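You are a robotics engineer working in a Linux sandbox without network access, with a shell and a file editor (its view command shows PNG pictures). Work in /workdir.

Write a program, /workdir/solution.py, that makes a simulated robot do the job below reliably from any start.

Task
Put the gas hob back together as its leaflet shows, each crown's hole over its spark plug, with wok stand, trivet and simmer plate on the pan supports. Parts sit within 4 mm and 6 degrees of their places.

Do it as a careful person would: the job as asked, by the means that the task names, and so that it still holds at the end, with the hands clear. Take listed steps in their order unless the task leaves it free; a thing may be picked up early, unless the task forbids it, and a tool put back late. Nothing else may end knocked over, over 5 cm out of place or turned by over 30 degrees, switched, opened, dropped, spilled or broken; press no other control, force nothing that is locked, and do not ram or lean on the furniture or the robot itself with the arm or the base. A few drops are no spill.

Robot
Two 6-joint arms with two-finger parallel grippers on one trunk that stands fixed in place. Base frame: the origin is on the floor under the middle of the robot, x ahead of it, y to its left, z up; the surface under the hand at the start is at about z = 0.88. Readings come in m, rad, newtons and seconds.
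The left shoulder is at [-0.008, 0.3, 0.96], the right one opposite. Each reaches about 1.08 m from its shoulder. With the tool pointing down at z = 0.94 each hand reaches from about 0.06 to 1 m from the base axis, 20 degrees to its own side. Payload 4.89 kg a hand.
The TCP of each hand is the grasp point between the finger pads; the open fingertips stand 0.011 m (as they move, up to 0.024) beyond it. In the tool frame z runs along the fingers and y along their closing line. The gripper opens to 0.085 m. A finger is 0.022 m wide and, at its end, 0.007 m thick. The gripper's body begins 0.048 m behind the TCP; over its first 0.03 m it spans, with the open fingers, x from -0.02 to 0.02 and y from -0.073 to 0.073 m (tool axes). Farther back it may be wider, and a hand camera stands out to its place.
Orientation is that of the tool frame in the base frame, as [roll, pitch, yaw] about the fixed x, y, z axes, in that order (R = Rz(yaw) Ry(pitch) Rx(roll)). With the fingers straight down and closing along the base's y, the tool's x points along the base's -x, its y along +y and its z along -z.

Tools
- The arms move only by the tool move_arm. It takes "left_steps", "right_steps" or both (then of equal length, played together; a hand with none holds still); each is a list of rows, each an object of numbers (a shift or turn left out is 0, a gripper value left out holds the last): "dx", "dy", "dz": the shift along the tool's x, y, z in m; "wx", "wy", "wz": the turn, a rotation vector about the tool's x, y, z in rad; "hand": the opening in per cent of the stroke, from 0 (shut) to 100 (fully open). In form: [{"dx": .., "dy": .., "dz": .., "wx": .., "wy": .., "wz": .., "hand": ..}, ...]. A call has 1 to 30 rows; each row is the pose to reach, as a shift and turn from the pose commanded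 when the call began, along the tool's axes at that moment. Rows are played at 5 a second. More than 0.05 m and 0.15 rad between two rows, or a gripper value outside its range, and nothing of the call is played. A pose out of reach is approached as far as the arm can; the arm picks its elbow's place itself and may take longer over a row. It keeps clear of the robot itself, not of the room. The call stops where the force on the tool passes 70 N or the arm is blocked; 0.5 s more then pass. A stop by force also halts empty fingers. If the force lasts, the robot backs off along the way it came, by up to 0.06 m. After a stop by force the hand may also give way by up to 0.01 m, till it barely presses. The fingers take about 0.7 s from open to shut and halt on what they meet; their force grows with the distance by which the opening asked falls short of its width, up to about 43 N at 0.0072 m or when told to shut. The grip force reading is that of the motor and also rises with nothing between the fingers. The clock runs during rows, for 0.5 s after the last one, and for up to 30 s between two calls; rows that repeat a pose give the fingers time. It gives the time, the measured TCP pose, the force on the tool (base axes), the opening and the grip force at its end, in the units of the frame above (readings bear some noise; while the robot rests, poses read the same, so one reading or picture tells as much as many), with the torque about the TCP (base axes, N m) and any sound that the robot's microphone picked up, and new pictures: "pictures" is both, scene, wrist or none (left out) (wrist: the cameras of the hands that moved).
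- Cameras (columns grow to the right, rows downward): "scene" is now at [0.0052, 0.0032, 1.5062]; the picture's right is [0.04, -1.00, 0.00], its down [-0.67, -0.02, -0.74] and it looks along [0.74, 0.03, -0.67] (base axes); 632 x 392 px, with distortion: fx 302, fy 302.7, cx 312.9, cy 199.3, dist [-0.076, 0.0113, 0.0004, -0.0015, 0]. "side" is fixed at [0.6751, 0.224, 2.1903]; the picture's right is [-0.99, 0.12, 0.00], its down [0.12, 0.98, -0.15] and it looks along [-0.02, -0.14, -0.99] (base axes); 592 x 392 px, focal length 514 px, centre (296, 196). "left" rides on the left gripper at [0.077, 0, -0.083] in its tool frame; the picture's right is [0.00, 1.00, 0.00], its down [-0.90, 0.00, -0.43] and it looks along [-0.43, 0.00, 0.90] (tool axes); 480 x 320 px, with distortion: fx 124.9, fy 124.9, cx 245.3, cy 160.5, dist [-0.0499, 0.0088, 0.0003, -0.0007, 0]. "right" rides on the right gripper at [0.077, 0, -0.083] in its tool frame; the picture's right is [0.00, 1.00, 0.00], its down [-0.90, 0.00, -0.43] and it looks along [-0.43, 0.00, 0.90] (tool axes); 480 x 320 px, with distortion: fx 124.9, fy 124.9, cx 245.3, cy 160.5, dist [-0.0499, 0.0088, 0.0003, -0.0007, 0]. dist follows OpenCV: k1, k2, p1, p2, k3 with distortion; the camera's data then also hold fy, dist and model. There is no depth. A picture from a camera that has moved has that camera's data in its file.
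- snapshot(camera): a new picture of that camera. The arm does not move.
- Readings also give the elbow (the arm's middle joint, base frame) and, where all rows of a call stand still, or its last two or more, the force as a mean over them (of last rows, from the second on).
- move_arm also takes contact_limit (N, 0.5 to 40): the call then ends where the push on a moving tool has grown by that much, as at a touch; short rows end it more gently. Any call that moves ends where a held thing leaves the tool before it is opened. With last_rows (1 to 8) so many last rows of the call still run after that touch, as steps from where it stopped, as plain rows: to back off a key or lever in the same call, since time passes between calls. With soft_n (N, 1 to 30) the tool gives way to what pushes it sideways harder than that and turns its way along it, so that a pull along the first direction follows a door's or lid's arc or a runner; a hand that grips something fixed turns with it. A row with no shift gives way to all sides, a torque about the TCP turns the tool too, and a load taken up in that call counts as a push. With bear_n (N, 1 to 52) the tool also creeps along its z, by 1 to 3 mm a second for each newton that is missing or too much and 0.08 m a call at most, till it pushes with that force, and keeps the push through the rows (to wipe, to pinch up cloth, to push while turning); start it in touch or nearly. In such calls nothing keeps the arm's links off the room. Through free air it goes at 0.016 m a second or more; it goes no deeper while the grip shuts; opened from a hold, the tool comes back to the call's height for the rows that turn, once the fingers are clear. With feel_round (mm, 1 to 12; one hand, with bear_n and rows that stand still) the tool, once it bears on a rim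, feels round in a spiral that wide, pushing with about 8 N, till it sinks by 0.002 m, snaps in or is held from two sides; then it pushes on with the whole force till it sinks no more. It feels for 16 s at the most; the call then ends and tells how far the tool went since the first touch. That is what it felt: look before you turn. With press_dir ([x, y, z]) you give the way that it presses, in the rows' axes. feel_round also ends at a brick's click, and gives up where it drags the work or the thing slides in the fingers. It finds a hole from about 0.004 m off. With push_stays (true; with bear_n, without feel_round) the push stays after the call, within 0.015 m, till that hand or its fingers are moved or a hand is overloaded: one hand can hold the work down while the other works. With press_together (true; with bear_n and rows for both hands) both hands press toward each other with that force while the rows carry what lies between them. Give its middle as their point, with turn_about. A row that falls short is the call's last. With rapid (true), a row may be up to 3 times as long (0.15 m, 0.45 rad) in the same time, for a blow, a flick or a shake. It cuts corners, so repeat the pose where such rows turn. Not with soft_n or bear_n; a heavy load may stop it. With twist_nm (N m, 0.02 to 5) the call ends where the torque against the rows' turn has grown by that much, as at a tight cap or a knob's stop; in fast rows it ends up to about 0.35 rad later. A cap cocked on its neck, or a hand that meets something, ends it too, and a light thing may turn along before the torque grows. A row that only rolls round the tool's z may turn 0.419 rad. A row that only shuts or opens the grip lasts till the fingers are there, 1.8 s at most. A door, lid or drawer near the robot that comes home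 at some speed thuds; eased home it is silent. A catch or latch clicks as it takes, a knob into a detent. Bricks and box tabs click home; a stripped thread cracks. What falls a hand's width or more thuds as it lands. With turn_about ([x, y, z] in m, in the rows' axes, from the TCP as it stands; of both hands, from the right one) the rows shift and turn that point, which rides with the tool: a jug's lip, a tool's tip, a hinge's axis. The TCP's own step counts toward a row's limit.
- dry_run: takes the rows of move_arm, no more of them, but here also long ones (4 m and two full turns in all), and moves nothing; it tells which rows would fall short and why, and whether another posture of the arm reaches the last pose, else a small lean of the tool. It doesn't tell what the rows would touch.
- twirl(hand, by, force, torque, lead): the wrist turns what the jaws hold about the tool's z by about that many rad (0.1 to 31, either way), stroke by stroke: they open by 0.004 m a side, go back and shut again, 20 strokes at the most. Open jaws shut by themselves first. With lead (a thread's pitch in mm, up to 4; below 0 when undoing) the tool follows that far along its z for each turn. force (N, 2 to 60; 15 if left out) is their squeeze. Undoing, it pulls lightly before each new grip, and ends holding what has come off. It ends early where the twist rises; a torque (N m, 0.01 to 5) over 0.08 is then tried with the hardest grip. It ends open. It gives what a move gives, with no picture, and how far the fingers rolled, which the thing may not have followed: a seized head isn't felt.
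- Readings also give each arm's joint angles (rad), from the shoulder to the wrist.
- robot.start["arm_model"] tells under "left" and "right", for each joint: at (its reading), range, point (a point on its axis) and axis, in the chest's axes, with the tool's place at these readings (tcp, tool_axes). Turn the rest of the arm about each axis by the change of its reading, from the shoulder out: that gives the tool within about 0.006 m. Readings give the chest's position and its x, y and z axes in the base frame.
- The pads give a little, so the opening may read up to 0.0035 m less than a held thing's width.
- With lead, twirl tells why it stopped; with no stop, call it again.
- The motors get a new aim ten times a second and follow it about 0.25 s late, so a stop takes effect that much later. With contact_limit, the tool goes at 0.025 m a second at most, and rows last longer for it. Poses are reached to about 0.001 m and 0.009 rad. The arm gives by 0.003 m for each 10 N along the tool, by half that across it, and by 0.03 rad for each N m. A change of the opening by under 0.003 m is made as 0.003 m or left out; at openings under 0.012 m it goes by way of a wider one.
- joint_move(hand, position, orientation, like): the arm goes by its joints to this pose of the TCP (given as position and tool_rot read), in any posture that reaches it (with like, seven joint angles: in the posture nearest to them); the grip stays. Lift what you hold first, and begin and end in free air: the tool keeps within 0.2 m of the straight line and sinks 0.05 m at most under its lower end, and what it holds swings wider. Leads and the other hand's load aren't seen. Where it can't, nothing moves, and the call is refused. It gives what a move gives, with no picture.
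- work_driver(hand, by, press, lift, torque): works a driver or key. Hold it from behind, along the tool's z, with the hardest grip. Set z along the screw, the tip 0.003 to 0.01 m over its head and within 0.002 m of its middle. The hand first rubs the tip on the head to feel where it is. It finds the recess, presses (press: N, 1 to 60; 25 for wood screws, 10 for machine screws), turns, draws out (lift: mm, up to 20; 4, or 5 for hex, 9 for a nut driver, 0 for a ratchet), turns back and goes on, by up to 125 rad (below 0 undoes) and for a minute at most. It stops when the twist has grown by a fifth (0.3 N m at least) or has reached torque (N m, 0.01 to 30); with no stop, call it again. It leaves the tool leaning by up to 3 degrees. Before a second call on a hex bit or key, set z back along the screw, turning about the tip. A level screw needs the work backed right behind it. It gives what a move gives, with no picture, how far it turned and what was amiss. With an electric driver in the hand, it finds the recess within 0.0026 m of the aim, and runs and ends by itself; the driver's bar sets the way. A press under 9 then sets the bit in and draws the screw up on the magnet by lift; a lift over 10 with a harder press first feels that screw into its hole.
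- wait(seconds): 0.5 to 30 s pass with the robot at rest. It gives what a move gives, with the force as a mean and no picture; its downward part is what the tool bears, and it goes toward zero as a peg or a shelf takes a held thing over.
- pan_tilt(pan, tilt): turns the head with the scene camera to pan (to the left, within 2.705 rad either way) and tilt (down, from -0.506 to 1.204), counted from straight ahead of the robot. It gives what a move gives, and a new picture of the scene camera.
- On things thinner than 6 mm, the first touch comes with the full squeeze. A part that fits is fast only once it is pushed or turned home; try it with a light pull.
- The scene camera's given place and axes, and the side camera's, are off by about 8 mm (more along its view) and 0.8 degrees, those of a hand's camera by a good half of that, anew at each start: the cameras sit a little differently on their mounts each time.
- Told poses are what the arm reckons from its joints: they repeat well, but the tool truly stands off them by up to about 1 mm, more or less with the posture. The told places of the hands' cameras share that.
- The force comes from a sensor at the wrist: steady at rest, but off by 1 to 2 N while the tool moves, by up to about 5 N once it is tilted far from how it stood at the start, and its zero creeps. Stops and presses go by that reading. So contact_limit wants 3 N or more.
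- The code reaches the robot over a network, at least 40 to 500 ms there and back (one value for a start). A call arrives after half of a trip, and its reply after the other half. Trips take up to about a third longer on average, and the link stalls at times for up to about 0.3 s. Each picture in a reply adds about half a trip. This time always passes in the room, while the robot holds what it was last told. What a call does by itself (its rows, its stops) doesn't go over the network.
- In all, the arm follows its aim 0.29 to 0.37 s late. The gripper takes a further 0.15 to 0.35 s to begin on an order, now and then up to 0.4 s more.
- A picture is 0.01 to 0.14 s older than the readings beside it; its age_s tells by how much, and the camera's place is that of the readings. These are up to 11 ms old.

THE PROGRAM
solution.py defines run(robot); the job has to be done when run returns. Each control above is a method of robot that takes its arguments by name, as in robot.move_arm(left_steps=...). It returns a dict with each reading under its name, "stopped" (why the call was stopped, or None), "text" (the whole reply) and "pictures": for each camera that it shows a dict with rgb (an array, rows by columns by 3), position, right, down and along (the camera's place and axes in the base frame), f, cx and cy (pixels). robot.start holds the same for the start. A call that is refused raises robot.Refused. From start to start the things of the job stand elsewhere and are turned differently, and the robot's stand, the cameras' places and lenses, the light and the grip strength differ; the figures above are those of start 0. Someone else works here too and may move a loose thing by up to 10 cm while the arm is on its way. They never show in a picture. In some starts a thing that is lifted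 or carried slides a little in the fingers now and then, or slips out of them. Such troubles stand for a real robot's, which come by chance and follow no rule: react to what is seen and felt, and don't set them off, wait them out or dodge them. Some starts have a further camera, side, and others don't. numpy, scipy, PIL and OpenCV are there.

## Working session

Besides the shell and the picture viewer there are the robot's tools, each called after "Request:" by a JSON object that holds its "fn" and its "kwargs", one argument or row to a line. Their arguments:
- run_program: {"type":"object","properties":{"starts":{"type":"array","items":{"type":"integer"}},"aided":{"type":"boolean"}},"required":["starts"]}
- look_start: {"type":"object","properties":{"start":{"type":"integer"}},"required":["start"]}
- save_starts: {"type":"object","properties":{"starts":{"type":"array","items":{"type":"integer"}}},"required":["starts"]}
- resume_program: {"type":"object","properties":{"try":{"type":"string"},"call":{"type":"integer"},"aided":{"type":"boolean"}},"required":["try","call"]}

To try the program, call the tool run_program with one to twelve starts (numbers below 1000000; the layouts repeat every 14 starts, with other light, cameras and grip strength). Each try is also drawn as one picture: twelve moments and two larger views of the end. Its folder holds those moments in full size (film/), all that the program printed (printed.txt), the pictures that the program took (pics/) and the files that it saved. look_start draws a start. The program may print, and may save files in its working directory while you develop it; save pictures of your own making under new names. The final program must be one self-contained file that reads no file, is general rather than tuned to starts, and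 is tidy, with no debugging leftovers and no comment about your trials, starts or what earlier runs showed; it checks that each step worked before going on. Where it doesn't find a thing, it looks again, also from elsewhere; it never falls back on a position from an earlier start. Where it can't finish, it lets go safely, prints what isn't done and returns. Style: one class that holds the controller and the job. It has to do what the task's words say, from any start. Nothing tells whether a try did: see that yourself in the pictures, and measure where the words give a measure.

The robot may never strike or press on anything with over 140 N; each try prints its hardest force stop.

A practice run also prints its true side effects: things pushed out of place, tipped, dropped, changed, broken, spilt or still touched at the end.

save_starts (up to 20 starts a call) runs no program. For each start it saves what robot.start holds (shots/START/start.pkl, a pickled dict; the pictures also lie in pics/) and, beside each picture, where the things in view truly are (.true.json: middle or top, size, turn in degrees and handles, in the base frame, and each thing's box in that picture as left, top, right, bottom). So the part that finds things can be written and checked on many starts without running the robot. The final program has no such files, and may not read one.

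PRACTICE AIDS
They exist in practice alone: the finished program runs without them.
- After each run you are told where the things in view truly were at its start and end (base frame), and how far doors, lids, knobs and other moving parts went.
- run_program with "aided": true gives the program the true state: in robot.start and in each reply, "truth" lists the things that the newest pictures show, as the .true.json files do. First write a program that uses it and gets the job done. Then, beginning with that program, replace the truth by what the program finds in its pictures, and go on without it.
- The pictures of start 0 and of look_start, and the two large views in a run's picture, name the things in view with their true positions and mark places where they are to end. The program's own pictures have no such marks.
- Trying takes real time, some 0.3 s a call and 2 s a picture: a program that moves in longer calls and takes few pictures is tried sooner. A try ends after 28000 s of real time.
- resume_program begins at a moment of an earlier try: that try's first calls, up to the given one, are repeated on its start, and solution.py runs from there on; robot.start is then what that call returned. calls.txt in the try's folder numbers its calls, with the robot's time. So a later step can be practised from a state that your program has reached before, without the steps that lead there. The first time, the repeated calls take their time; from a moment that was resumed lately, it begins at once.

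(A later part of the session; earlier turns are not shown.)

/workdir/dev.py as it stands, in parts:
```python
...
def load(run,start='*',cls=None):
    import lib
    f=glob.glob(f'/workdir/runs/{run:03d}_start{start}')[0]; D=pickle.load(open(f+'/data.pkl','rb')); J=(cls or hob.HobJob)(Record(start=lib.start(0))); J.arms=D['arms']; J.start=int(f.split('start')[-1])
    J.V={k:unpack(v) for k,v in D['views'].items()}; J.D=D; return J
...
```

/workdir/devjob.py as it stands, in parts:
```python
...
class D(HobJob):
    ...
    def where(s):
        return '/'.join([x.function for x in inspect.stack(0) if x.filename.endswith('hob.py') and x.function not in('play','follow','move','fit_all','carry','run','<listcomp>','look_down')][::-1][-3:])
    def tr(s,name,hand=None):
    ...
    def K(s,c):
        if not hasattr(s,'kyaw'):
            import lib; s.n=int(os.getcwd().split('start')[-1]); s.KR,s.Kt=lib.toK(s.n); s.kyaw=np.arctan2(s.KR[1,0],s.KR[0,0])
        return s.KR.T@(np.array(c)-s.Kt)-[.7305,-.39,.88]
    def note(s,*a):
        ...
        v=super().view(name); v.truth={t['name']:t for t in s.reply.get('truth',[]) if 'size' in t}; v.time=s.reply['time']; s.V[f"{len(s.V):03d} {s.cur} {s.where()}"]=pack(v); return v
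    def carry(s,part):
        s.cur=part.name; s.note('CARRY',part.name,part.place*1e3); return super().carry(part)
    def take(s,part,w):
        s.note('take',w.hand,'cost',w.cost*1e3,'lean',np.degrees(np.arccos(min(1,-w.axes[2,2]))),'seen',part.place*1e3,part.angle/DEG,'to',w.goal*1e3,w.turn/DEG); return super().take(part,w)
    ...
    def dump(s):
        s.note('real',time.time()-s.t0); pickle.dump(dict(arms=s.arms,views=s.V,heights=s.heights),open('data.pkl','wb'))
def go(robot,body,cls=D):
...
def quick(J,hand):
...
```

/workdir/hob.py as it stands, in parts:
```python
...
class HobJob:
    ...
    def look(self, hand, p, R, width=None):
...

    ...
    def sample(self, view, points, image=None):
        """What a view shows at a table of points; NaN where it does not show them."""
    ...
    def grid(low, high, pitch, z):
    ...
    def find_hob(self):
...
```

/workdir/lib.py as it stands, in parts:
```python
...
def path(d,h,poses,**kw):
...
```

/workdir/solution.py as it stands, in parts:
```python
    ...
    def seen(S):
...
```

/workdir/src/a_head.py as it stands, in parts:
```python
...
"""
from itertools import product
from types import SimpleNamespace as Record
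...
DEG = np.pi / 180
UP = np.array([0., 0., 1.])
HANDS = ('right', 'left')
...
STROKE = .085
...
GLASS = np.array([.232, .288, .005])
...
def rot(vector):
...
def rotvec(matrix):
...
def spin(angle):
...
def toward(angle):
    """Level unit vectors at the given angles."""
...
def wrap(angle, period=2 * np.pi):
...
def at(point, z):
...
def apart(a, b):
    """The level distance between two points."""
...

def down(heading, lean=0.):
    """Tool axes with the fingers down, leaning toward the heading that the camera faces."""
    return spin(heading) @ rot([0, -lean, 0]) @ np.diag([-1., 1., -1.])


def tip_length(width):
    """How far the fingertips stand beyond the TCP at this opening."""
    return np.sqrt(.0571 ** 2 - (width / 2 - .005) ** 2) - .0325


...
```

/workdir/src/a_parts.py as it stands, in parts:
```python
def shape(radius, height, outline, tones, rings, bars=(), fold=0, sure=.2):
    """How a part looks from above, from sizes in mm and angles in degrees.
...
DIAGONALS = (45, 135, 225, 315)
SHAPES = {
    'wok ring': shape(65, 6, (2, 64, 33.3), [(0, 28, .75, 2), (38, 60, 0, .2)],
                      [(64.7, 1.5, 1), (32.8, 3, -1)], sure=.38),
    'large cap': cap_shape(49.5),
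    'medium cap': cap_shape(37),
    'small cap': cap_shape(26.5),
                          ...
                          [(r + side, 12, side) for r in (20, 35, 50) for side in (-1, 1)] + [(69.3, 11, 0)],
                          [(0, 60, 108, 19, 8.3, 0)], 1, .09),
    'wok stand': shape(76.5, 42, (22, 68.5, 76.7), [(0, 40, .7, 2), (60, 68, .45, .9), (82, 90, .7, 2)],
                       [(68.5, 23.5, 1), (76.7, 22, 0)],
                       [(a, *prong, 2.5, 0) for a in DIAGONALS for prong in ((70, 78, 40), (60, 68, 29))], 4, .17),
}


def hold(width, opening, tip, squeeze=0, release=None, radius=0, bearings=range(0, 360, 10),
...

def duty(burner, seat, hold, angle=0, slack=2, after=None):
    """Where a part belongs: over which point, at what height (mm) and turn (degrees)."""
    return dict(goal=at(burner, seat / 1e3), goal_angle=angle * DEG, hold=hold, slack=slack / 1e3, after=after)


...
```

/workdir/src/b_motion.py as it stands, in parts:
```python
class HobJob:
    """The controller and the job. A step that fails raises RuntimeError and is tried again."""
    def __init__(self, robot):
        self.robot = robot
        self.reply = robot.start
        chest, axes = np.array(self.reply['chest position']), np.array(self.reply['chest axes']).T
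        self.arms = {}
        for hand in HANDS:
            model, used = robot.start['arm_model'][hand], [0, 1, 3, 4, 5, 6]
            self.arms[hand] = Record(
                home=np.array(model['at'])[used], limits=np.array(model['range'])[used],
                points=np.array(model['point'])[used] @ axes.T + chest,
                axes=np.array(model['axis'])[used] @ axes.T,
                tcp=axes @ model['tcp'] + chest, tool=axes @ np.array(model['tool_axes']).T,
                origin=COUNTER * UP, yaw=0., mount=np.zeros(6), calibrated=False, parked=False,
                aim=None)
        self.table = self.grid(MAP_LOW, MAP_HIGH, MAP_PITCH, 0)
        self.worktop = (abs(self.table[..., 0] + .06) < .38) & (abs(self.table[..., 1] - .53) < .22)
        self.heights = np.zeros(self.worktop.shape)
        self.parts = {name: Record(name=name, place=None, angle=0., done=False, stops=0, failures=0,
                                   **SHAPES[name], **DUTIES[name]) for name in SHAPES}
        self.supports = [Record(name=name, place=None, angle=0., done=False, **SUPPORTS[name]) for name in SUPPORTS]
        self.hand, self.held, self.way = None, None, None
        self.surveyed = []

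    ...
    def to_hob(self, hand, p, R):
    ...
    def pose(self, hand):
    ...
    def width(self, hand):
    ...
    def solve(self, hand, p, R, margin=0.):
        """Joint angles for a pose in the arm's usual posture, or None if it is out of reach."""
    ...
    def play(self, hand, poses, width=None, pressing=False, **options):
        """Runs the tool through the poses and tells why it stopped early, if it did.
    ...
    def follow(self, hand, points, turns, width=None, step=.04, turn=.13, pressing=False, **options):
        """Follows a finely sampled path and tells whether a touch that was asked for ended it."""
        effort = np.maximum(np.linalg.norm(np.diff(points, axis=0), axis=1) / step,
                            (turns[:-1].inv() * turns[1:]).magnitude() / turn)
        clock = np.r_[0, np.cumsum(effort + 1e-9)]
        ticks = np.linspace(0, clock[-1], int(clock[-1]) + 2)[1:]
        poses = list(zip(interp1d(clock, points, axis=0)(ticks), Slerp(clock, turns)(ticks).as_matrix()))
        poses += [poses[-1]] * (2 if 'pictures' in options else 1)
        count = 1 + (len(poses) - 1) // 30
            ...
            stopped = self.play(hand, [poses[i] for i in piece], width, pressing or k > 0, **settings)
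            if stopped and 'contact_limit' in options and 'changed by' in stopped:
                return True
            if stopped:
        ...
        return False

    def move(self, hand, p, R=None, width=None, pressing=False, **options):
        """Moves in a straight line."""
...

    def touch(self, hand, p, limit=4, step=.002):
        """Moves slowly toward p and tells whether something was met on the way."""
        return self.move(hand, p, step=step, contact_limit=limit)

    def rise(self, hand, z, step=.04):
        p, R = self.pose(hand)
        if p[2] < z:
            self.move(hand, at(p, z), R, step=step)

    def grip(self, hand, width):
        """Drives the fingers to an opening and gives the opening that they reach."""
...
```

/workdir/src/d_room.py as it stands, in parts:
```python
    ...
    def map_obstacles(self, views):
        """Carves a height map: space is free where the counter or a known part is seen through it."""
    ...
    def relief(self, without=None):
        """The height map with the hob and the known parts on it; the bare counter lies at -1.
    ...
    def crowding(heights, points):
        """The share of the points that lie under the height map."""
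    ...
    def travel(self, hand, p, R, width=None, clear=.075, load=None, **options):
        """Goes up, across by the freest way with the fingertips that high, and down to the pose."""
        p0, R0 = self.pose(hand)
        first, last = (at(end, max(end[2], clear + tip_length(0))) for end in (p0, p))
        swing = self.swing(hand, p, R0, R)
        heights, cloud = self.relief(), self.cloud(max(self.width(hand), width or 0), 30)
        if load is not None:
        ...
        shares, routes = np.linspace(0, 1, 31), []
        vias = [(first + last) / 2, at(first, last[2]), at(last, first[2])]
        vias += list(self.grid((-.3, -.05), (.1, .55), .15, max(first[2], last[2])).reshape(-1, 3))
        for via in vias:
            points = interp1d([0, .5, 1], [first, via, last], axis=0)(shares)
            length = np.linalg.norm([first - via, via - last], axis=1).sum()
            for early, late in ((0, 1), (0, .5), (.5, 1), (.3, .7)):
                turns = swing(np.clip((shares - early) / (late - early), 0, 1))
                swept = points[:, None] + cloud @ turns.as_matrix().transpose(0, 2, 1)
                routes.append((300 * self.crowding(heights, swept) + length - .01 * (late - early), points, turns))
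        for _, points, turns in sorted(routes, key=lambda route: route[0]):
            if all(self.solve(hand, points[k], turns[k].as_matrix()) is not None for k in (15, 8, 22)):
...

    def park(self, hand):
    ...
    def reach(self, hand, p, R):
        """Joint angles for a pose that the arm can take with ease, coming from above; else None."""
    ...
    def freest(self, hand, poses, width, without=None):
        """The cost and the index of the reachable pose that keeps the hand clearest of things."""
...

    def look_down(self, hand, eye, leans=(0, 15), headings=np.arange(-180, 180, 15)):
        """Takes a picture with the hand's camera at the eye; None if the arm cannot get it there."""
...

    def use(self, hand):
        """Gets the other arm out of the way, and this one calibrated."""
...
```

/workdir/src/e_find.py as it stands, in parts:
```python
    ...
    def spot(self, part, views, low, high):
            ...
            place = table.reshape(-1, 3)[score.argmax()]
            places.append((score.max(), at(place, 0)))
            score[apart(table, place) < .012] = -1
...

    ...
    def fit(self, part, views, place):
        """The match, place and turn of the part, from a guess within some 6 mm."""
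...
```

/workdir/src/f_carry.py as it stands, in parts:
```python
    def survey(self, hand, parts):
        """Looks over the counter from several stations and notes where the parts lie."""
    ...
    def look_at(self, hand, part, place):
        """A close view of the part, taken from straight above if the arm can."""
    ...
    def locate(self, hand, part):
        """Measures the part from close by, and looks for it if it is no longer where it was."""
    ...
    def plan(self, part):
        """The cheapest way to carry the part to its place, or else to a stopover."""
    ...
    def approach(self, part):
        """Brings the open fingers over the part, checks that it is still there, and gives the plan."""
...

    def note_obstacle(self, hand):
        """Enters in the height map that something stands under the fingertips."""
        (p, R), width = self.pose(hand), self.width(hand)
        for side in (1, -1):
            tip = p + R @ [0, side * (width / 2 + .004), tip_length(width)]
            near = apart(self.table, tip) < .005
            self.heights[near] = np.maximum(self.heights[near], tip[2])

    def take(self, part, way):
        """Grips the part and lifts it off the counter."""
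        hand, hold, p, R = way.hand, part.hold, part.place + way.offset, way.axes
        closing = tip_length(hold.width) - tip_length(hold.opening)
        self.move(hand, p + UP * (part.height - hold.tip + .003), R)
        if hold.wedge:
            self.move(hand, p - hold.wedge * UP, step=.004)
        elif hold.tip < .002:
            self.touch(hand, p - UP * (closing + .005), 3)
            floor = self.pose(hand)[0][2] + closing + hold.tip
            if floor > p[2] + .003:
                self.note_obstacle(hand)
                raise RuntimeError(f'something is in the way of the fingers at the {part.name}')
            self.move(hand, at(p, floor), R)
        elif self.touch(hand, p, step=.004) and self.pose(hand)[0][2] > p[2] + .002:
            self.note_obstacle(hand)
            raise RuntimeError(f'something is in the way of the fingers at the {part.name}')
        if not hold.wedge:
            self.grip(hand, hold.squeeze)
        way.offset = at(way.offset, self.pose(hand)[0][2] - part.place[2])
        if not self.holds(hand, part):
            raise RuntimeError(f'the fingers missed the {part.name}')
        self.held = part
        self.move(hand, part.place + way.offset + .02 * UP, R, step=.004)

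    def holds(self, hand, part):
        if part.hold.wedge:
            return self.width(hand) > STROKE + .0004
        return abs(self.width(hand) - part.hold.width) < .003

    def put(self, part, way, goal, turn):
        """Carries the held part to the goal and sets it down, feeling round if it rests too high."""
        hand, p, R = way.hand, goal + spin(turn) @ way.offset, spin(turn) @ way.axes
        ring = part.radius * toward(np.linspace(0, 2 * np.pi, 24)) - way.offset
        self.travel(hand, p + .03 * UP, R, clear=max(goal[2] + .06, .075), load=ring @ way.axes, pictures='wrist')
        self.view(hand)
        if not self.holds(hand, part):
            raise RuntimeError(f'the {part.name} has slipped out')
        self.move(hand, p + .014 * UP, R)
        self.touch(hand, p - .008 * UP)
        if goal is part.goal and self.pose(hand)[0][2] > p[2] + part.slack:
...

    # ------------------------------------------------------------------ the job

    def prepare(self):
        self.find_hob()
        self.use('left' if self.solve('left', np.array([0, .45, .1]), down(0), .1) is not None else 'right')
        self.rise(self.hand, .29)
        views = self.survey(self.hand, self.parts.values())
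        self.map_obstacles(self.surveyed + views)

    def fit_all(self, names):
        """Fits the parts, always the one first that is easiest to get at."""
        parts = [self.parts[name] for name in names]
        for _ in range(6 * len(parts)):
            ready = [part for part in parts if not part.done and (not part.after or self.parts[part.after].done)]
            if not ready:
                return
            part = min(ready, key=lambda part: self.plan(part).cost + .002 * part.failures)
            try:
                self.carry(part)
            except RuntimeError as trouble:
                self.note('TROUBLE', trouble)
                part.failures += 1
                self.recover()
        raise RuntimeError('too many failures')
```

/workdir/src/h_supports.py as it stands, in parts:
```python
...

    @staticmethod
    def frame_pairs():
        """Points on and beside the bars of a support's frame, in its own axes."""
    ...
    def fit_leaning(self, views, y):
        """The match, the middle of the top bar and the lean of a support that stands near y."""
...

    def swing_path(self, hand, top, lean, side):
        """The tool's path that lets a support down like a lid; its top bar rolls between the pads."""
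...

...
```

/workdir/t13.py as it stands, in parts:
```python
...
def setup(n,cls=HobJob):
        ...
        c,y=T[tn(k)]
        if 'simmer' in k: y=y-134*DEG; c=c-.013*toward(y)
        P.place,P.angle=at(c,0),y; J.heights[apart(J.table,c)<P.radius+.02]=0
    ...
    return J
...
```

```bash
cd /workdir && cp -r src src_ctx5 && python - <<'E'
import re
def sub(f,a,b,n=1):
    s=open(f).read(); assert s.count(a)>=1,(f,a); open(f,'w').write(s.replace(a,b) if n==0 else s.replace(a,b,n))
f='src/a_parts.py'
s=open(f).read()
i=s.index("def duty(")
s=s[:i]+'''def duty(burner, seat, hold, angle=0, slack=2, after=None, covers=None):
    """Where a part belongs: over which point, at what height (mm) and turn (degrees).

    slack: how much higher it may come to rest. covers: the crown that it hides when it sits right.
    """
    return dict(goal=at(burner, seat / 1e3), goal_angle=angle * DEG, hold=hold, slack=slack / 1e3,
                after=after, covers=covers)


WOK, MEDIUM, LARGE, SMALL = np.array([(-.0751, .1633), (.1258, .1505), (.1236, -.162), (-.077, -.1625)])
THERMOCOUPLES = (SMALL + (.021, -.018), MEDIUM + (.025, -.028), LARGE + (.034, -.033))
SIDES = [side + shift for side in (0, 90, 180, 270) for shift in (-8, 0, 8)]
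CROWNS = {
    'small crown': duty(SMALL, 7, hold(47.7, 57, 9), -15.6),
    'medium crown': duty(MEDIUM, 11, hold(64.8, 74, 8), -28),
    'large crown': duty(LARGE, 11, hold(85, 85, 14, 85, leans=(10, -10, 16, -16), inset=13, wedge=23), -21),
    'wok crown': duty(WOK, 13, hold(40, 52, 16, leans=(0, 8, -8)), -87),
}
CAPS = {
    'small cap': duty(SMALL, 26, hold(53.1, 60, .5, 49), slack=1.2, covers='small crown'),
    'medium cap': duty(MEDIUM, 28, hold(74.1, 81, .5, 70), slack=1.2, covers='medium crown'),
    'wok ring': duty(WOK, 33, hold(32.4, 42, .5, 24, 38, radius=49.5, leans=(0,)), slack=1.2),
    'wok cap': duty(WOK, 33, hold(46.5, 53.5, .5, 42.5, 50, leans=(0,)), slack=1.2, after='wok ring'),
}
LARGE_CAP = {'large cap': duty(LARGE, 28, hold(4.5, 28, 0, bearings=()), covers='large crown')}
ACCESSORIES = {
    'simmer plate': duty(LARGE, 50, hold(55, 66, 12.8, radius=87, bearings=(0,), leans=(0,)), 136, 9),
    'trivet': duty(SMALL, 45, hold(8.7, 24, 7, radius=46, bearings=SIDES, leans=(0, 10, -10)), 0, 9),
    'wok stand': duty(WOK + (.0017, .0058), 46, hold(9.6, 28, 8, radius=71.5, bearings=SIDES, leans=(0, 10, -10)), -1, 9),
}
DUTIES = {**CROWNS, **CAPS, **LARGE_CAP, **ACCESSORIES}

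# The pan supports: half their length and width between the bars' middles, and where they belong.
# handles: where the top bar is free to be gripped. pinches: two bars that cross, each as a point for
# the fingertips and the hand's heading; the second lies by the centre of mass.
FRAME = np.array([.1975, .134])
CROSSBAR = .017
SUPPORTS = {
    'left pan support': dict(goal=np.array([.0245, .1205, 0]), goal_angle=-DEG, handles=(0, -.015, -.03, -.045, -.07),
                             pinches=(((.04, .035, .039), 0), ((CROSSBAR, .005, .009), -90))),
    'right pan support': dict(goal=np.array([.024, -.1623, 0]), goal_angle=0., handles=(.024,),
                              pinches=(((CROSSBAR, .075, .009), -90), ((-.004, 0, .038), 0))),
}
'''
s=s.replace("[(0, 60, 108, 19, 8.3, 0)], 1, .09)","[(0, 62, 112, 19, 8.3, 0)], 1, .09)")
s=s.replace('''[(a, *prong, 2.5, 0) for a in DIAGONALS for prong in ((70, 78, 40), (60, 68, 29))], 4, .17),
}
''','''[(a, *prong, 2.5, 0) for a in DIAGONALS for prong in ((70, 78, 40), (60, 68, 29))], 4, .17),
}
SEATED_SHAPES = {'wok ring': shape(65, 6, (), (), [(32.8, 3, -1)])}
''')
open(f,'w').write(s)

sub('src/b_motion.py',"place=None, angle=0., done=False, **SUPPORTS[name]) for name in SUPPORTS]","place=None, angle=0., done=False, failures=0, **SUPPORTS[name])\n                         for name in SUPPORTS]")
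sub('src/b_motion.py',"""    def touch(self, hand, p, limit=4, step=.002):
        \"\"\"Moves slowly toward p and tells whether something was met on the way.\"\"\"
        return self.move(hand, p, step=step, contact_limit=limit)
""","""    def touch(self, hand, p, limit=4, step=.002):
        \"\"\"Moves slowly toward p and tells whether something was met on the way.\"\"\"
        return self.move(hand, p, step=step, contact_limit=limit)

    def descend(self, hand, p, step=.004):
        \"\"\"Goes down to p with care; what stops the fingers on the way is entered in the height map.\"\"\"
        if self.touch(hand, p, step=step) and self.pose(hand)[0][2] > p[2] + .002:
            self.note_obstacle(hand)
""")
sub('src/b_motion.py',"if stopped and 'contact_limit' in options and 'changed by' in stopped:","if stopped and 'contact_limit' in options and 'changed by' in stopped:")

# travel: also try a higher way
sub('src/d_room.py','''        first, last = (at(end, max(end[2], clear + tip_length(0))) for end in (p0, p))
        swing = self.swing(hand, p, R0, R)
''','''        swing = self.swing(hand, p, R0, R)
''')
sub('src/d_room.py','''        vias = [(first + last) / 2, at(first, last[2]), at(last, first[2])]
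        vias += list(self.grid((-.3, -.05), (.1, .55), .15, max(first[2], last[2])).reshape(-1, 3))
        for via in vias:
            points = interp1d([0, .5, 1], [first, via, last], axis=0)(shares)
            length = np.linalg.norm([first - via, via - last], axis=1).sum()
            for early, late in ((0, 1), (0, .5), (.5, 1), (.3, .7)):
                turns = swing(np.clip((shares - early) / (late - early), 0, 1))
                swept = points[:, None] + cloud @ turns.as_matrix().transpose(0, 2, 1)
                routes.append((300 * self.crowding(heights, swept) + length - .01 * (late - early), points, turns))
''','''        for level in clear + tip_length(0) + np.array([0, .035, .07]):
            first, last = (at(end, max(end[2], level)) for end in (p0, p))
            vias = [(first + last) / 2, at(first, last[2]), at(last, first[2])]
            vias += list(self.grid((-.3, -.05), (.1, .55), .15, max(first[2], last[2])).reshape(-1, 3))
            for via, (early, late) in product(vias, ((0, 1), (0, .5), (.5, 1), (.3, .7))):
                points = interp1d([0, .5, 1], [first, via, last], axis=0)(shares)
                turns = swing(np.clip((shares - early) / (late - early), 0, 1))
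                swept = points[:, None] + cloud @ turns.as_matrix().transpose(0, 2, 1)
                cost = np.linalg.norm(np.diff([p0, first, via, last, p], axis=0), axis=1).sum() - .01 * (late - early)
                if load is not None:
                    cost += 3 * np.mean((points[:, 0] < -GLASS[0]) & (points[:, 1] < GLASS[1] + .06))
                routes.append((cost + 300 * self.crowding(heights, swept), points, turns))
''')
sub('src/d_room.py','''    @staticmethod
    def cloud(''','''    def note_obstacle(self, hand):
        """Enters in the height map that something stands under the fingertips, and ends the step."""
        (p, R), width = self.pose(hand), self.width(hand)
        for side in (1, -1):
            tip = p + R @ [0, side * (width / 2 + .004), tip_length(width)]
            near = apart(self.table, tip) < .005
            self.heights[near] = np.maximum(self.heights[near], tip[2])
        raise RuntimeError('something is in the way of the fingers')

    @staticmethod
    def cloud(''')
sub('src/d_room.py','''    def look_down(''','''    def hover(self, hand, poses, width, without=None, above=.02, **options):
        """Goes to a point above the freest of the poses, and gives that pose."""
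        k = self.freest(hand, poses, width, without)[1]
        if k is None:
            raise RuntimeError(f'a pose is out of reach of the {hand} arm')
        p, R = poses[k]
        self.travel(hand, p + above * UP, R, width, **options)
        return p, R

    def look_down(''')
sub('src/e_find.py',"places.append((score.max(), at(place, 0)))","places.append((score.max(), grounded(place)))")
sub('src/a_head.py','''def down(''','''def grounded(point):
    """The point of the glass or the counter that lies under a point."""
    return at(point, GLASS[2] * (abs(point[:2]) < GLASS[:2]).all())


def down(''')
sub('src/a_head.py','''def tip_length(''','''def rolled(angle):
    """Tool axes with the camera at the back and the fingers swung from straight down to the right."""
    return rot([-angle, 0, 0]) @ down(0)


def tip_length(''')

f='src/f_carry.py'; s=open(f).read(); i=s.index("    def note_obstacle")
s=s[:i]+'''    def take(self, part, way):
        """Grips the part and lifts it a little."""
        hand, hold, p, R = way.hand, part.hold, part.place + way.offset, way.axes
        closing = tip_length(hold.width) - tip_length(hold.opening)
        self.move(hand, p + UP * (part.height - hold.tip + .003), R)
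        if hold.wedge:
            deep = p - hold.wedge * UP
            self.move(hand, deep, R, step=.004, pressing=True)
            self.play(hand, [(deep, spin(a * DEG) @ R) for a in (4, 8, 8, 0, -8, -8, 0) * 2 + (0,)], pressing=True)
        elif hold.tip < .002 and part.place[2] <= GLASS[2]:
            self.touch(hand, p - UP * (closing + .005), 3)
            floor = self.pose(hand)[0][2] + closing + hold.tip
            if floor > p[2] + .003:
                self.note_obstacle(hand)
            self.move(hand, at(p, floor), R)
        else:
            self.descend(hand, p)
        if not hold.wedge:
            self.grip(hand, hold.squeeze)
        way.offset = at(way.offset, self.pose(hand)[0][2] - part.place[2])
        self.held = part
        self.move(hand, part.place + way.offset + .02 * UP, R, step=.004, pressing=True,
                  pictures='wrist' if hold.wedge else 'none')
        if not self.holds(hand, part):
            raise RuntimeError(f'the fingers missed the {part.name}')
        if hold.wedge:
            p = self.pose(hand)[0]
            score, place, angle = self.fit(part, [self.view(hand)], p - way.offset)
            self.note('in hand', score, (p - place - way.offset) * 1e3, wrap(angle - part.angle) / DEG)
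            if score > part.sure and abs(wrap(angle - part.angle)) < 10 * DEG:
                way.offset, way.turn, part.angle = p - place, way.turn - wrap(angle - part.angle), angle

    def holds(self, hand, part):
        if part.hold.wedge:
            return self.width(hand) > STROKE + .001
        return abs(self.width(hand) - part.hold.width) < .003

    def put(self, part, way, goal, turn):
        """Carries the held part to the goal and sets it down, feeling round if it rests too high."""
        hand, p, R = way.hand, goal + spin(turn) @ way.offset, spin(turn) @ way.axes
        ring = part.radius * toward(np.linspace(0, 2 * np.pi, 24)) - way.offset
        load = np.vstack([ring, ring - .012 * UP]) @ way.axes
        self.travel(hand, p + .03 * UP, R, clear=max(goal[2] + .03, .055) + part.hold.tip, load=load, pictures='wrist')
        self.view(hand)
        if not self.holds(hand, part):
            raise RuntimeError(f'the {part.name} has slipped out')
        self.move(hand, p + .02 * UP, R)
        self.touch(hand, p - .008 * UP)
        if goal is part.goal:
            if self.pose(hand)[0][2] > p[2] + part.slack:
                self.play(hand, [self.pose(hand)] * 3, bear_n=7, feel_round=4, press_dir=(-R[2]).tolist())
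            if self.pose(hand)[0][2] > p[2] + part.slack + .002:
                raise RuntimeError(f'the {part.name} does not go down')
        self.held, part.place, part.angle = None, goal, part.angle + turn
        self.release(hand, part, goal is part.goal)

    def release(self, hand, part, seated):
        """Lets go; a wedged part is left behind by drawing back, or else squeezed out."""
        p, R = self.pose(hand)
        if not part.hold.wedge:
            self.grip(hand, part.hold.release)
        elif seated:
            p = p - .025 * at(R[:, 2], 0) / np.linalg.norm(R[:2, 2])
            self.slip_off(hand, p, R)
        else:
            self.grip(hand, STROKE - .007)
        self.slip_off(hand, p + .025 * UP, R)

    def slip_off(self, hand, p, R):
        """Moves slowly away from a part; the stop that comes when it leaves the fingers is expected."""
        try:
            self.move(hand, p, R, step=.004)
        except RuntimeError:
            self.move(hand, p, R, step=.004)

    def sits(self, hand, part):
        """Looks whether the part sits in its place, and notes where it is seen."""
        view = self.look_at(hand, part, part.goal)
        if part.covers:
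            crown = self.parts[part.covers]
            rim = crown.goal + crown.height * UP + (crown.radius - .001) * toward(np.linspace(0, 2 * np.pi, 60))
            self.note('check', part.name, np.mean(self.sample(view, rim[None], view.tone) > .25))
            return np.mean(self.sample(view, rim[None], view.tone) > .25) < .1
        model = Record(**SEATED_SHAPES.get(part.name, SHAPES[part.name]))
        score, part.place, part.angle = self.fit(model, [view], part.goal)
        twist = wrap(part.angle - part.goal_angle, 2 * np.pi / part.fold) if part.fold else 0
        self.note('check', part.name, score, (part.place - part.goal)[:2] * 1e3, twist / DEG)
        return score > model.sure and apart(part.place, part.goal) < .0028 and abs(twist) < 4.5 * DEG

    def carry(self, part):
        """Takes the part to its place, or to a stopover on the way there."""
        way = self.way = self.approach(part)
        self.take(part, way)
        self.put(part, way, way.goal, way.turn)
        if way.goal is not part.goal:
            part.stops += 1
            return
        part.done = self.sits(way.hand, part)
        if not part.done and part.covers:
            self.nudge(way.hand, part)
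            part.done = self.sits(way.hand, part)
        if not part.done:
            raise RuntimeError(f'the {part.name} does not sit right')
'''
open(f,'w').write(s)

open('src/g_cap.py','w').write('''
    # ------------------------------------------------------------------ the large cap

    def push_to_edge(self, part):
        """Slides the cap in the V of half open fingers to the left edge of the glass, in the right arm's reach."""
        heights, cloud, opening = self.relief(part), self.cloud(.05, 100), .05
        back, z = np.sqrt(part.radius ** 2 - (opening / 2) ** 2) + .011, .001 + tip_length(opening)
        disc = part.radius * toward(np.linspace(0, 2 * np.pi, 60))
        pushes = []
        for x in np.r_[part.place[0], np.arange(-.17, .1, .015)]:
            end = np.array([x, GLASS[1] + part.radius + .001, 0])
            if self.solve('right', end + [.01, part.radius + .005, .02], rolled(12.5 * DEG), .15) is None:
                continue
            if apart(end, part.place) < .004:
                return
            heading = np.arctan2(*(end - part.place)[1::-1])
            way = np.linspace(part.place - .008 * toward(heading), end, 12)
            tools = way - back * toward(heading) + z * UP
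            for hand, R in product(HANDS, (down(heading), down(heading + np.pi))):
                if self.reach(hand, tools[0], R) is not None and self.reach(hand, tools[-1], R) is not None:
                    cost = self.crowding(heights, tools[:, None] + cloud @ R.T) + self.crowding(heights, way[:, None] + disc)
                    pushes.append((cost + .002 * (hand != self.hand) + .02 * apart(end, part.place), hand, tools, R, end))
        if not pushes:
            raise RuntimeError(f'no arm can get at the {part.name}')
        cost, hand, tools, R, end = min(pushes, key=lambda push: push[0])
        self.note('push', hand, cost * 1e3, end * 1e3)
        self.use(hand)
        self.travel(hand, tools[0] + .02 * UP, R, opening, pictures='wrist')
        score, place, _ = self.fit(part, [self.view(hand)], part.place)
        if score < .6 * part.sure or apart(place, part.place) > .005:
            raise RuntimeError(f'the {part.name} has been moved')
        self.descend(hand, tools[0])
        self.touch(hand, tools[-1], 6, .005)
        part.place = end
        self.move(hand, self.pose(hand)[0] + (tools[0] - tools[-1]) * .004 / apart(tools[0], tools[-1]) + .02 * UP)

    def upend(self, hand, part):
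        """Tips the cap up against the edge of the glass with one fingertip, and pinches it by its faces."""
        opening, across, R = part.hold.opening, 2 * part.radius, rolled(12.5 * DEG)
        tip = np.array([0, opening / 2, tip_length(opening)])
        start = part.place + [0, part.radius + .004, 0] - R @ tip
        self.travel(hand, start + .02 * UP, R, opening)
        self.move(hand, start + .008 * UP, R)
        if not self.touch(hand, start - .005 * UP, 3) or self.pose(hand)[0][2] > start[2] + .003:
            raise RuntimeError(f'the counter beside the {part.name} is not free')
        if not self.touch(hand, self.pose(hand)[0] - [0, .014, 0]):
            raise RuntimeError(f'the {part.name} is not at the edge of the glass')
        pivot = self.pose(hand)[0] + R @ tip - [0, across, 0]
        self.move(hand, self.pose(hand)[0] - [0, .0028, 0], R, step=.002)
        slopes = np.linspace(0, 100 * DEG, 51)
        turns = np.array([rolled(a) for a in np.interp(slopes, [15 * DEG, 95 * DEG], [12.5 * DEG, -40 * DEG])])
        rays = np.c_[0 * slopes, np.cos(slopes), np.sin(slopes)]
        points = pivot + (across - .0028 - .001 * rays[:, 2:]) * rays - turns @ tip
        for piece, step in ((slice(4), .002), (slice(3, None), .005)):
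            self.follow(hand, points[piece], Rotation.from_matrix(turns[piece]), step=step, turn=.04, pressing=True)
        self.slip_off(hand, points[-1] + .006 * UP, turns[-1])
        R = rolled(-13 * DEG)
        self.move(hand, pivot + [0, .0025, 0] - (across - .025 + tip_length(.005)) * R[:, 2], R, step=.005, turn=.08)
        self.grip(hand, 0)
        self.held = part
        self.move(hand, self.pose(hand)[0] + .05 * UP, R, step=.006)
        if not self.holds(hand, part):
            raise RuntimeError(f'the fingers missed the {part.name}')

    def lay(self, hand, part):
        """Rests the far rim of the pinched cap on its crown, and draws the lower finger out from under it."""
        R, opening = rolled(65 * DEG), .02
        p = part.goal - [0, part.radius - .006, 0] - R @ [0, .0025, .1017]
        disc = part.radius * toward(np.linspace(0, 2 * np.pi, 24))[:, [0, 2, 1]] + [0, 0, .052]
        self.travel(hand, p + .04 * UP, R, clear=.125, load=disc, step=.03, turn=.1, pictures='wrist')
        self.view(hand)
        self.move(hand, p + .015 * UP, R, step=.01)
        if not self.holds(hand, part) or not self.touch(hand, p - .012 * UP, 3):
            raise RuntimeError(f'the {part.name} has slipped out')
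        self.held, part.place = None, part.goal
        self.grip(hand, opening)
        tips = part.goal + np.array([(0, .036, .012), (0, .043, .007), (0, .047, 0), (0, .056, -.002), (0, .07, 0)])
        for tip in tips:
            self.slip_off(hand, tip - R @ [0, opening / 2, tip_length(opening)], R)
        self.rise(hand, .12)

    def nudge(self, hand, part):
        """Centres a cap that lies on its crown by pushing it from four sides with the shut fingers."""
        for u in toward(np.array([-90, 180, 90, 0]) * DEG):
            end = part.goal + u * (part.radius + abs(u) @ [.007, .011, 0]) + UP * (tip_length(0) - .001)
            poses = [(end + u * (abs(u) @ [.009, .016, 0]), down(side * np.pi / 2)) for side in (1, -1)]
            p, R = self.hover(hand, poses, 0, part, .012, clear=part.goal[2] + .015)
            if not self.touch(hand, p, 3, .003):
                self.touch(hand, end, 3)
                self.move(hand, p + .012 * UP, R)

    def carry_large_cap(self, part):
        """The cap is wider than the fingers open, so it has to be stood on its rim to be gripped."""
        self.way = None
        self.locate(self.hand, part)
        if part.place[2] < part.goal[2]:
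            self.push_to_edge(part)
            self.use('right')
            self.locate('right', part)
            if abs(part.place[1] - GLASS[1] - part.radius) > .006:
                raise RuntimeError(f'the {part.name} is not at the edge of the glass')
            self.upend('right', part)
            self.lay('right', part)
        self.nudge('right', part)
        part.done = self.sits('right', part)
        if not part.done:
            raise RuntimeError(f'the {part.name} does not sit right')
''')

f='src/h_supports.py'; s=open(f).read(); i=s.index("    def swing_path")
s=s[:i]+'''    def swing_path(self, hand, support, top, lean):
        """The tool's path that lets a support down like a lid; its top bar rolls between the pads."""
        slope = np.linspace(np.pi / 2 + lean, 3 * DEG, 41)
        rays = np.c_[-np.cos(slope), 0 * slope, np.sin(slope)]
        low = np.maximum(np.cos(slope), 0)[:, None]
        steer = np.clip(support.goal[1] - top[1], -.012, .012)
        bars = top - .39 * rays[0] + (.39 + .012 * low) * rays + low * [0, steer, .008]
        leans = np.interp(slope, [5 * DEG, 62 * DEG], [0, 83 * DEG])
        x, y, _ = top - self.to_hob(hand, self.arms[hand].points[0], np.eye(3))[0]
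        for handle, side in product(support.handles, (-1, 1)):
            headings = np.interp(slope, [75 * DEG, 95 * DEG], [0, .8 * np.arctan2(y + handle, x)])
            turns = np.array([down(*angles) @ spin(side * np.pi / 2) for angles in zip(headings, leans)])
            points = bars + [0, handle, 0] - .008 * turns[:, :, 2]
            if all(self.solve(hand, p, R, .12) is not None for p, R in zip(points[::5], turns[::5])):
                return points, turns
        raise RuntimeError(f'the {hand} arm cannot swing the {support.name}')

    def lower_support(self, hand, support):
        """Takes a leaning support by its top bar and lays it down on the hob."""
        y = support.goal[1]
        points, turns = self.swing_path(hand, support, np.array([.335, y - .01, .39]), 14 * DEG)
        self.travel(hand, np.array([0, y, .24]), turns[26], .04, clear=.12)
        views = [self.look(hand, np.array([x, points[0, 1], z]), turns[0]) for x, z in ((.14, .35), (.2, .4))]
        score, top, lean = self.fit_leaning(views, y)
        self.note('leaning', score, top * 1e3, lean / DEG)
        if score < .3:
            self.move(hand, np.array([0, y, .24]), turns[26])
            return
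        points, turns = self.swing_path(hand, support, top, lean)
        self.move(hand, points[0] - .04 * turns[0][:, 2], turns[0])
        self.touch(hand, points[0], step=.005)
        if not .007 < self.grip(hand, 0) < .015:
            self.grip(hand, .04)
            self.move(hand, points[0] - .1 * turns[0][:, 2], turns[0], step=.02)
            raise RuntimeError(f'the fingers missed the {support.name}')
        hinge = top[0] - 2 * FRAME[0] * np.sin(lean)
        support.place = np.array([hinge - FRAME[0] - .004, (top[1] + support.goal[1]) / 2, 0])
        self.follow(hand, points, Rotation.from_matrix(turns), step=.02, turn=.07)
        self.touch(hand, at(points[-1], .01), 18)
        self.grip(hand, .022)
        self.rise(hand, .1, .02)

    def pinch(self, hand, support, point, heading):
        """Shuts the fingers on a bar of a lying support; the hand gives way, and so measures where it lies."""
        for shift in (0, .025, -.025):
            R = down(heading * DEG + support.goal_angle)
            across = R[:, 1]
            p = support.place + spin(support.goal_angle) @ point + tip_length(.009) * UP
            poses = [(p + shift * across, R), (p + shift * across, spin(np.pi) @ R)]
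            start, R = self.hover(hand, poses, .04, above=.06 - point[2], clear=.06)
            blocked = self.touch(hand, start, 5, .005) and self.pose(hand)[0][2] > start[2] + .004
            if not blocked:
                self.play(hand, [self.pose(hand)] * 8, 0, soft_n=2)
                if .005 < self.width(hand) < .012:
                    support.place = support.place + across * (across @ (self.pose(hand)[0] - p))
                    self.note('pinch', support.place * 1e3, rotvec(R.T @ self.pose(hand)[1]) / DEG)
                    return R
                self.grip(hand, .03)
        raise RuntimeError(f'the fingers do not find the {support.name}')

    def align_support(self, hand, support, goal):
        """Feels where a lying support is and tells whether that is the goal; if not, lifts it there."""
        self.pinch(hand, support, *support.pinches[0])
        self.grip(hand, .03)
        R = self.pinch(hand, support, *support.pinches[1])
        there = apart(support.place, goal) < .0018
        if not there:
            p = self.pose(hand)[0]
            q = at(goal + spin(support.goal_angle) @ support.pinches[1][0], p[2])
            self.move(hand, p + .012 * UP, R, step=.003)
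            self.move(hand, q + .012 * UP, R, step=.003, pressing=True)
            self.touch(hand, q - .01 * UP, 12)
            support.place = goal
        self.grip(hand, .03)
        self.rise(hand, .1, .02)
        return there

    def fit_support(self, support):
        """Lays the support down if it still leans, and brings it to its place.

        While its neighbour has yet to come down, it is kept a little farther out.
        """
        self.use('right')
        if support.place is None:
            self.lower_support('right', support)
        if support.place is None:
            support.place = support.goal + [.012, 0, 0]
        if any(other.place is None for other in self.supports):
            self.align_support('right', support, support.goal + [0, .006 * np.sign(support.goal[1]), 0])
            return
        for _ in range(3):
            support.done = support.done or self.align_support('right', support, support.goal)
        if not support.done:
            raise RuntimeError(f'the {support.name} does not stay in its place')
'''
open(f,'w').write(s)

open('src/i_job.py','w').write('''
    # ------------------------------------------------------------------ the job

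    def prepare(self):
        """Finds the hob, the parts and what else stands on the counter."""
        self.find_hob()
        self.use('left' if self.solve('left', np.array([0, .45, .1]), down(0), .1) is not None else 'right')
        self.rise(self.hand, .29)
        views = self.survey(self.hand, self.parts.values())
        self.map_obstacles(self.surveyed + views)

    def recover(self):
        """After a step has failed: sets down what is still held, and gets the hand clear."""
        hand, part = self.hand, self.held
        if part is not None and self.holds(hand, part) and self.way:
            self.rise(hand, self.pose(hand)[0][2] + .02, .006)
            self.put(part, self.way, part.place.copy(), 0.)
        elif part is not None:
            p, R = self.pose(hand)
            self.held, part.place = None, grounded(p - R @ self.way.axes.T @ self.way.offset if self.way else p)
        p, R = self.pose(hand)
        self.move(hand, p, R, min(self.width(hand) + .007, STROKE))
        self.slip_off(hand, p + .03 * UP, R)

    def attempt(self, step, thing):
        """Runs a step on a part or a support, and makes ready for another go if it fails."""
        try:
            return step(thing)
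        except self.troubles as trouble:
            self.note('TROUBLE', trouble)
            thing.failures += 1
            if thing.failures > 6:
                raise
        try:
            self.recover()
        except self.troubles as trouble:
            self.note('TROUBLE2', trouble)
            self.recover()

    def fit_all(self, names):
        """Fits the parts, always the one first that is easiest to get at."""
        parts = [self.parts[name] for name in names]
        while not all(part.done for part in parts):
            ready = [part for part in parts if not part.done and (not part.after or self.parts[part.after].done)]
            self.attempt(self.carry, min(ready, key=lambda part: self.plan(part).cost + .002 * part.failures))

    def work(self):
        self.prepare()
        self.fit_all(CROWNS)
        self.fit_all(CAPS)
        while not self.parts['large cap'].done:
            self.attempt(self.carry_large_cap, self.parts['large cap'])
        while not all(support.done for support in self.supports):
            waiting = [support for support in self.supports if not support.done]
            self.attempt(self.fit_support, min(waiting, key=lambda support: support.place is not None))
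        self.fit_all(ACCESSORIES)

    def run(self):
        """Does the job; whatever happens, it ends with empty hands clear of the hob."""
        try:
            self.work()
        except self.troubles as trouble:
            print('Giving up:', trouble)
            with suppress(*self.troubles):
                self.recover()
        with suppress(*self.troubles):
            self.rise(self.hand, .2)
            self.park(self.hand)
        undone = [thing.name for thing in (*self.parts.values(), *self.supports) if not thing.done]
        print('Not in place: ' + ', '.join(undone) if undone else 'The hob is back together.')


def run(robot):
    HobJob(robot).run()
''')
sub('src/a_head.py',"from itertools","from contextlib import suppress\nfrom itertools")
sub('src/b_motion.py',"        self.reply = robot.start\n","        self.reply = robot.start\n        self.troubles = (RuntimeError, robot.Refused)\n")
sub('src/b_motion.py',"self.hand, self.held, self.way = None, None, None","self.hand, self.held, self.way = 'right', None, None")
sub('dev.py',"Record(start=lib.start(0))","Record(start=lib.start(0),Refused=KeyError)")
sub('devjob.py',"""    def carry(s,part):
        s.cur=part.name; s.note('CARRY',part.name,part.place*1e3); return super().carry(part)
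""","""    def attempt(s,step,part):
        s.cur=part.name; s.note('CARRY',part.name,part.place*1e3 if part.place is not None else ''); r=super().attempt(step,part); s.dump(); return r
""")
sub('devjob.py',"not in('play','follow','move','fit_all','carry','run','<listcomp>','look_down')","not in('play','follow','move','fit_all','carry','run','<listcomp>','look_down','work','attempt','hover','carry_large_cap','fit_support')")
sub('devjob.py',"s.note('real',time.time()-s.t0); pickle","s.note('real',time.time()-s.t0,time.process_time()); pickle")
sub('t13.py',"c=c-.013*toward(y)","c=c-.0125*toward(y)")
E
python build.py && python -c "import hob" && python t13.py 0 2 9
```

```text
0 13 wcr:l8/0.3 scr:r0/0.3 lcr:r10/0.5 mcr:l8/2.5->0.02,0.48 mcr:r0/0.5 mca:r0/0.0 wri:r0/0.0 wca:r0/0.0 sca:r8/0.2 ttr:r0/0.0 wst:r0/0.0 spl:r0/0.2
2 19 wcr:l0/0.0 scr:r8/0.5 mcr:l0/2.3->-0.17,0.48 mcr:r0/0.6 lcr:l10/2.6->-0.22,0.54 lcr:r10/0.8 wri:r0/0.0 wca:l0/0.3 mca:l22/0.7 sca:l15/2.4->-0.10,0.38 sca:r0/0.3 wst:r0/0.0 ttr:r0/0.0 spl:r0/0.2
9 7 wcr:r0/0.0 scr:r0/0.0 mcr:r0/0.2 lcr:r10/0.5 mca:r0/0.0 sca:r0/0.0 wri:r0/0.0 wca:r0/0.0 wst:r0/0.0 ttr:r0/0.0 spl:r0/0.2
```

```bash
cd /workdir && sed -i "s/s.n=int(os.getcwd().split('start')\[-1\]);/s.n=int(os.getcwd().split('start')[-1])%14;/" devjob.py && grep -n "s.n=" devjob.py | cut -c1-120 && cat > solution.py <<'E'
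import sys,os; sys.path.insert(0,'/workdir')
from devjob import *
def sup(J):
    quick(J,'right')
    while not all(support.done for support in J.supports):
        waiting = [support for support in J.supports if not support.done]
        J.attempt(J.fit_support, min(waiting, key=lambda support: support.place is not None))
    J.fit_all(ACCESSORIES)
def cap(J):
    quick(J,'right'); J.fit_all(['large crown']); P=J.parts['large cap']
    for k in range(3):
        if not P.done: J.attempt(J.carry_large_cap,P)
def run(robot): go(robot,cap if os.getcwd().endswith(('t0','t12')) else sup)
E
```

```text
17:            import lib; s.n=int(os.getcwd().split('start')[-1])%14; s.KR,s.Kt=lib.toK(s.n); s.kyaw=np.arctan2(s.KR[1,
```

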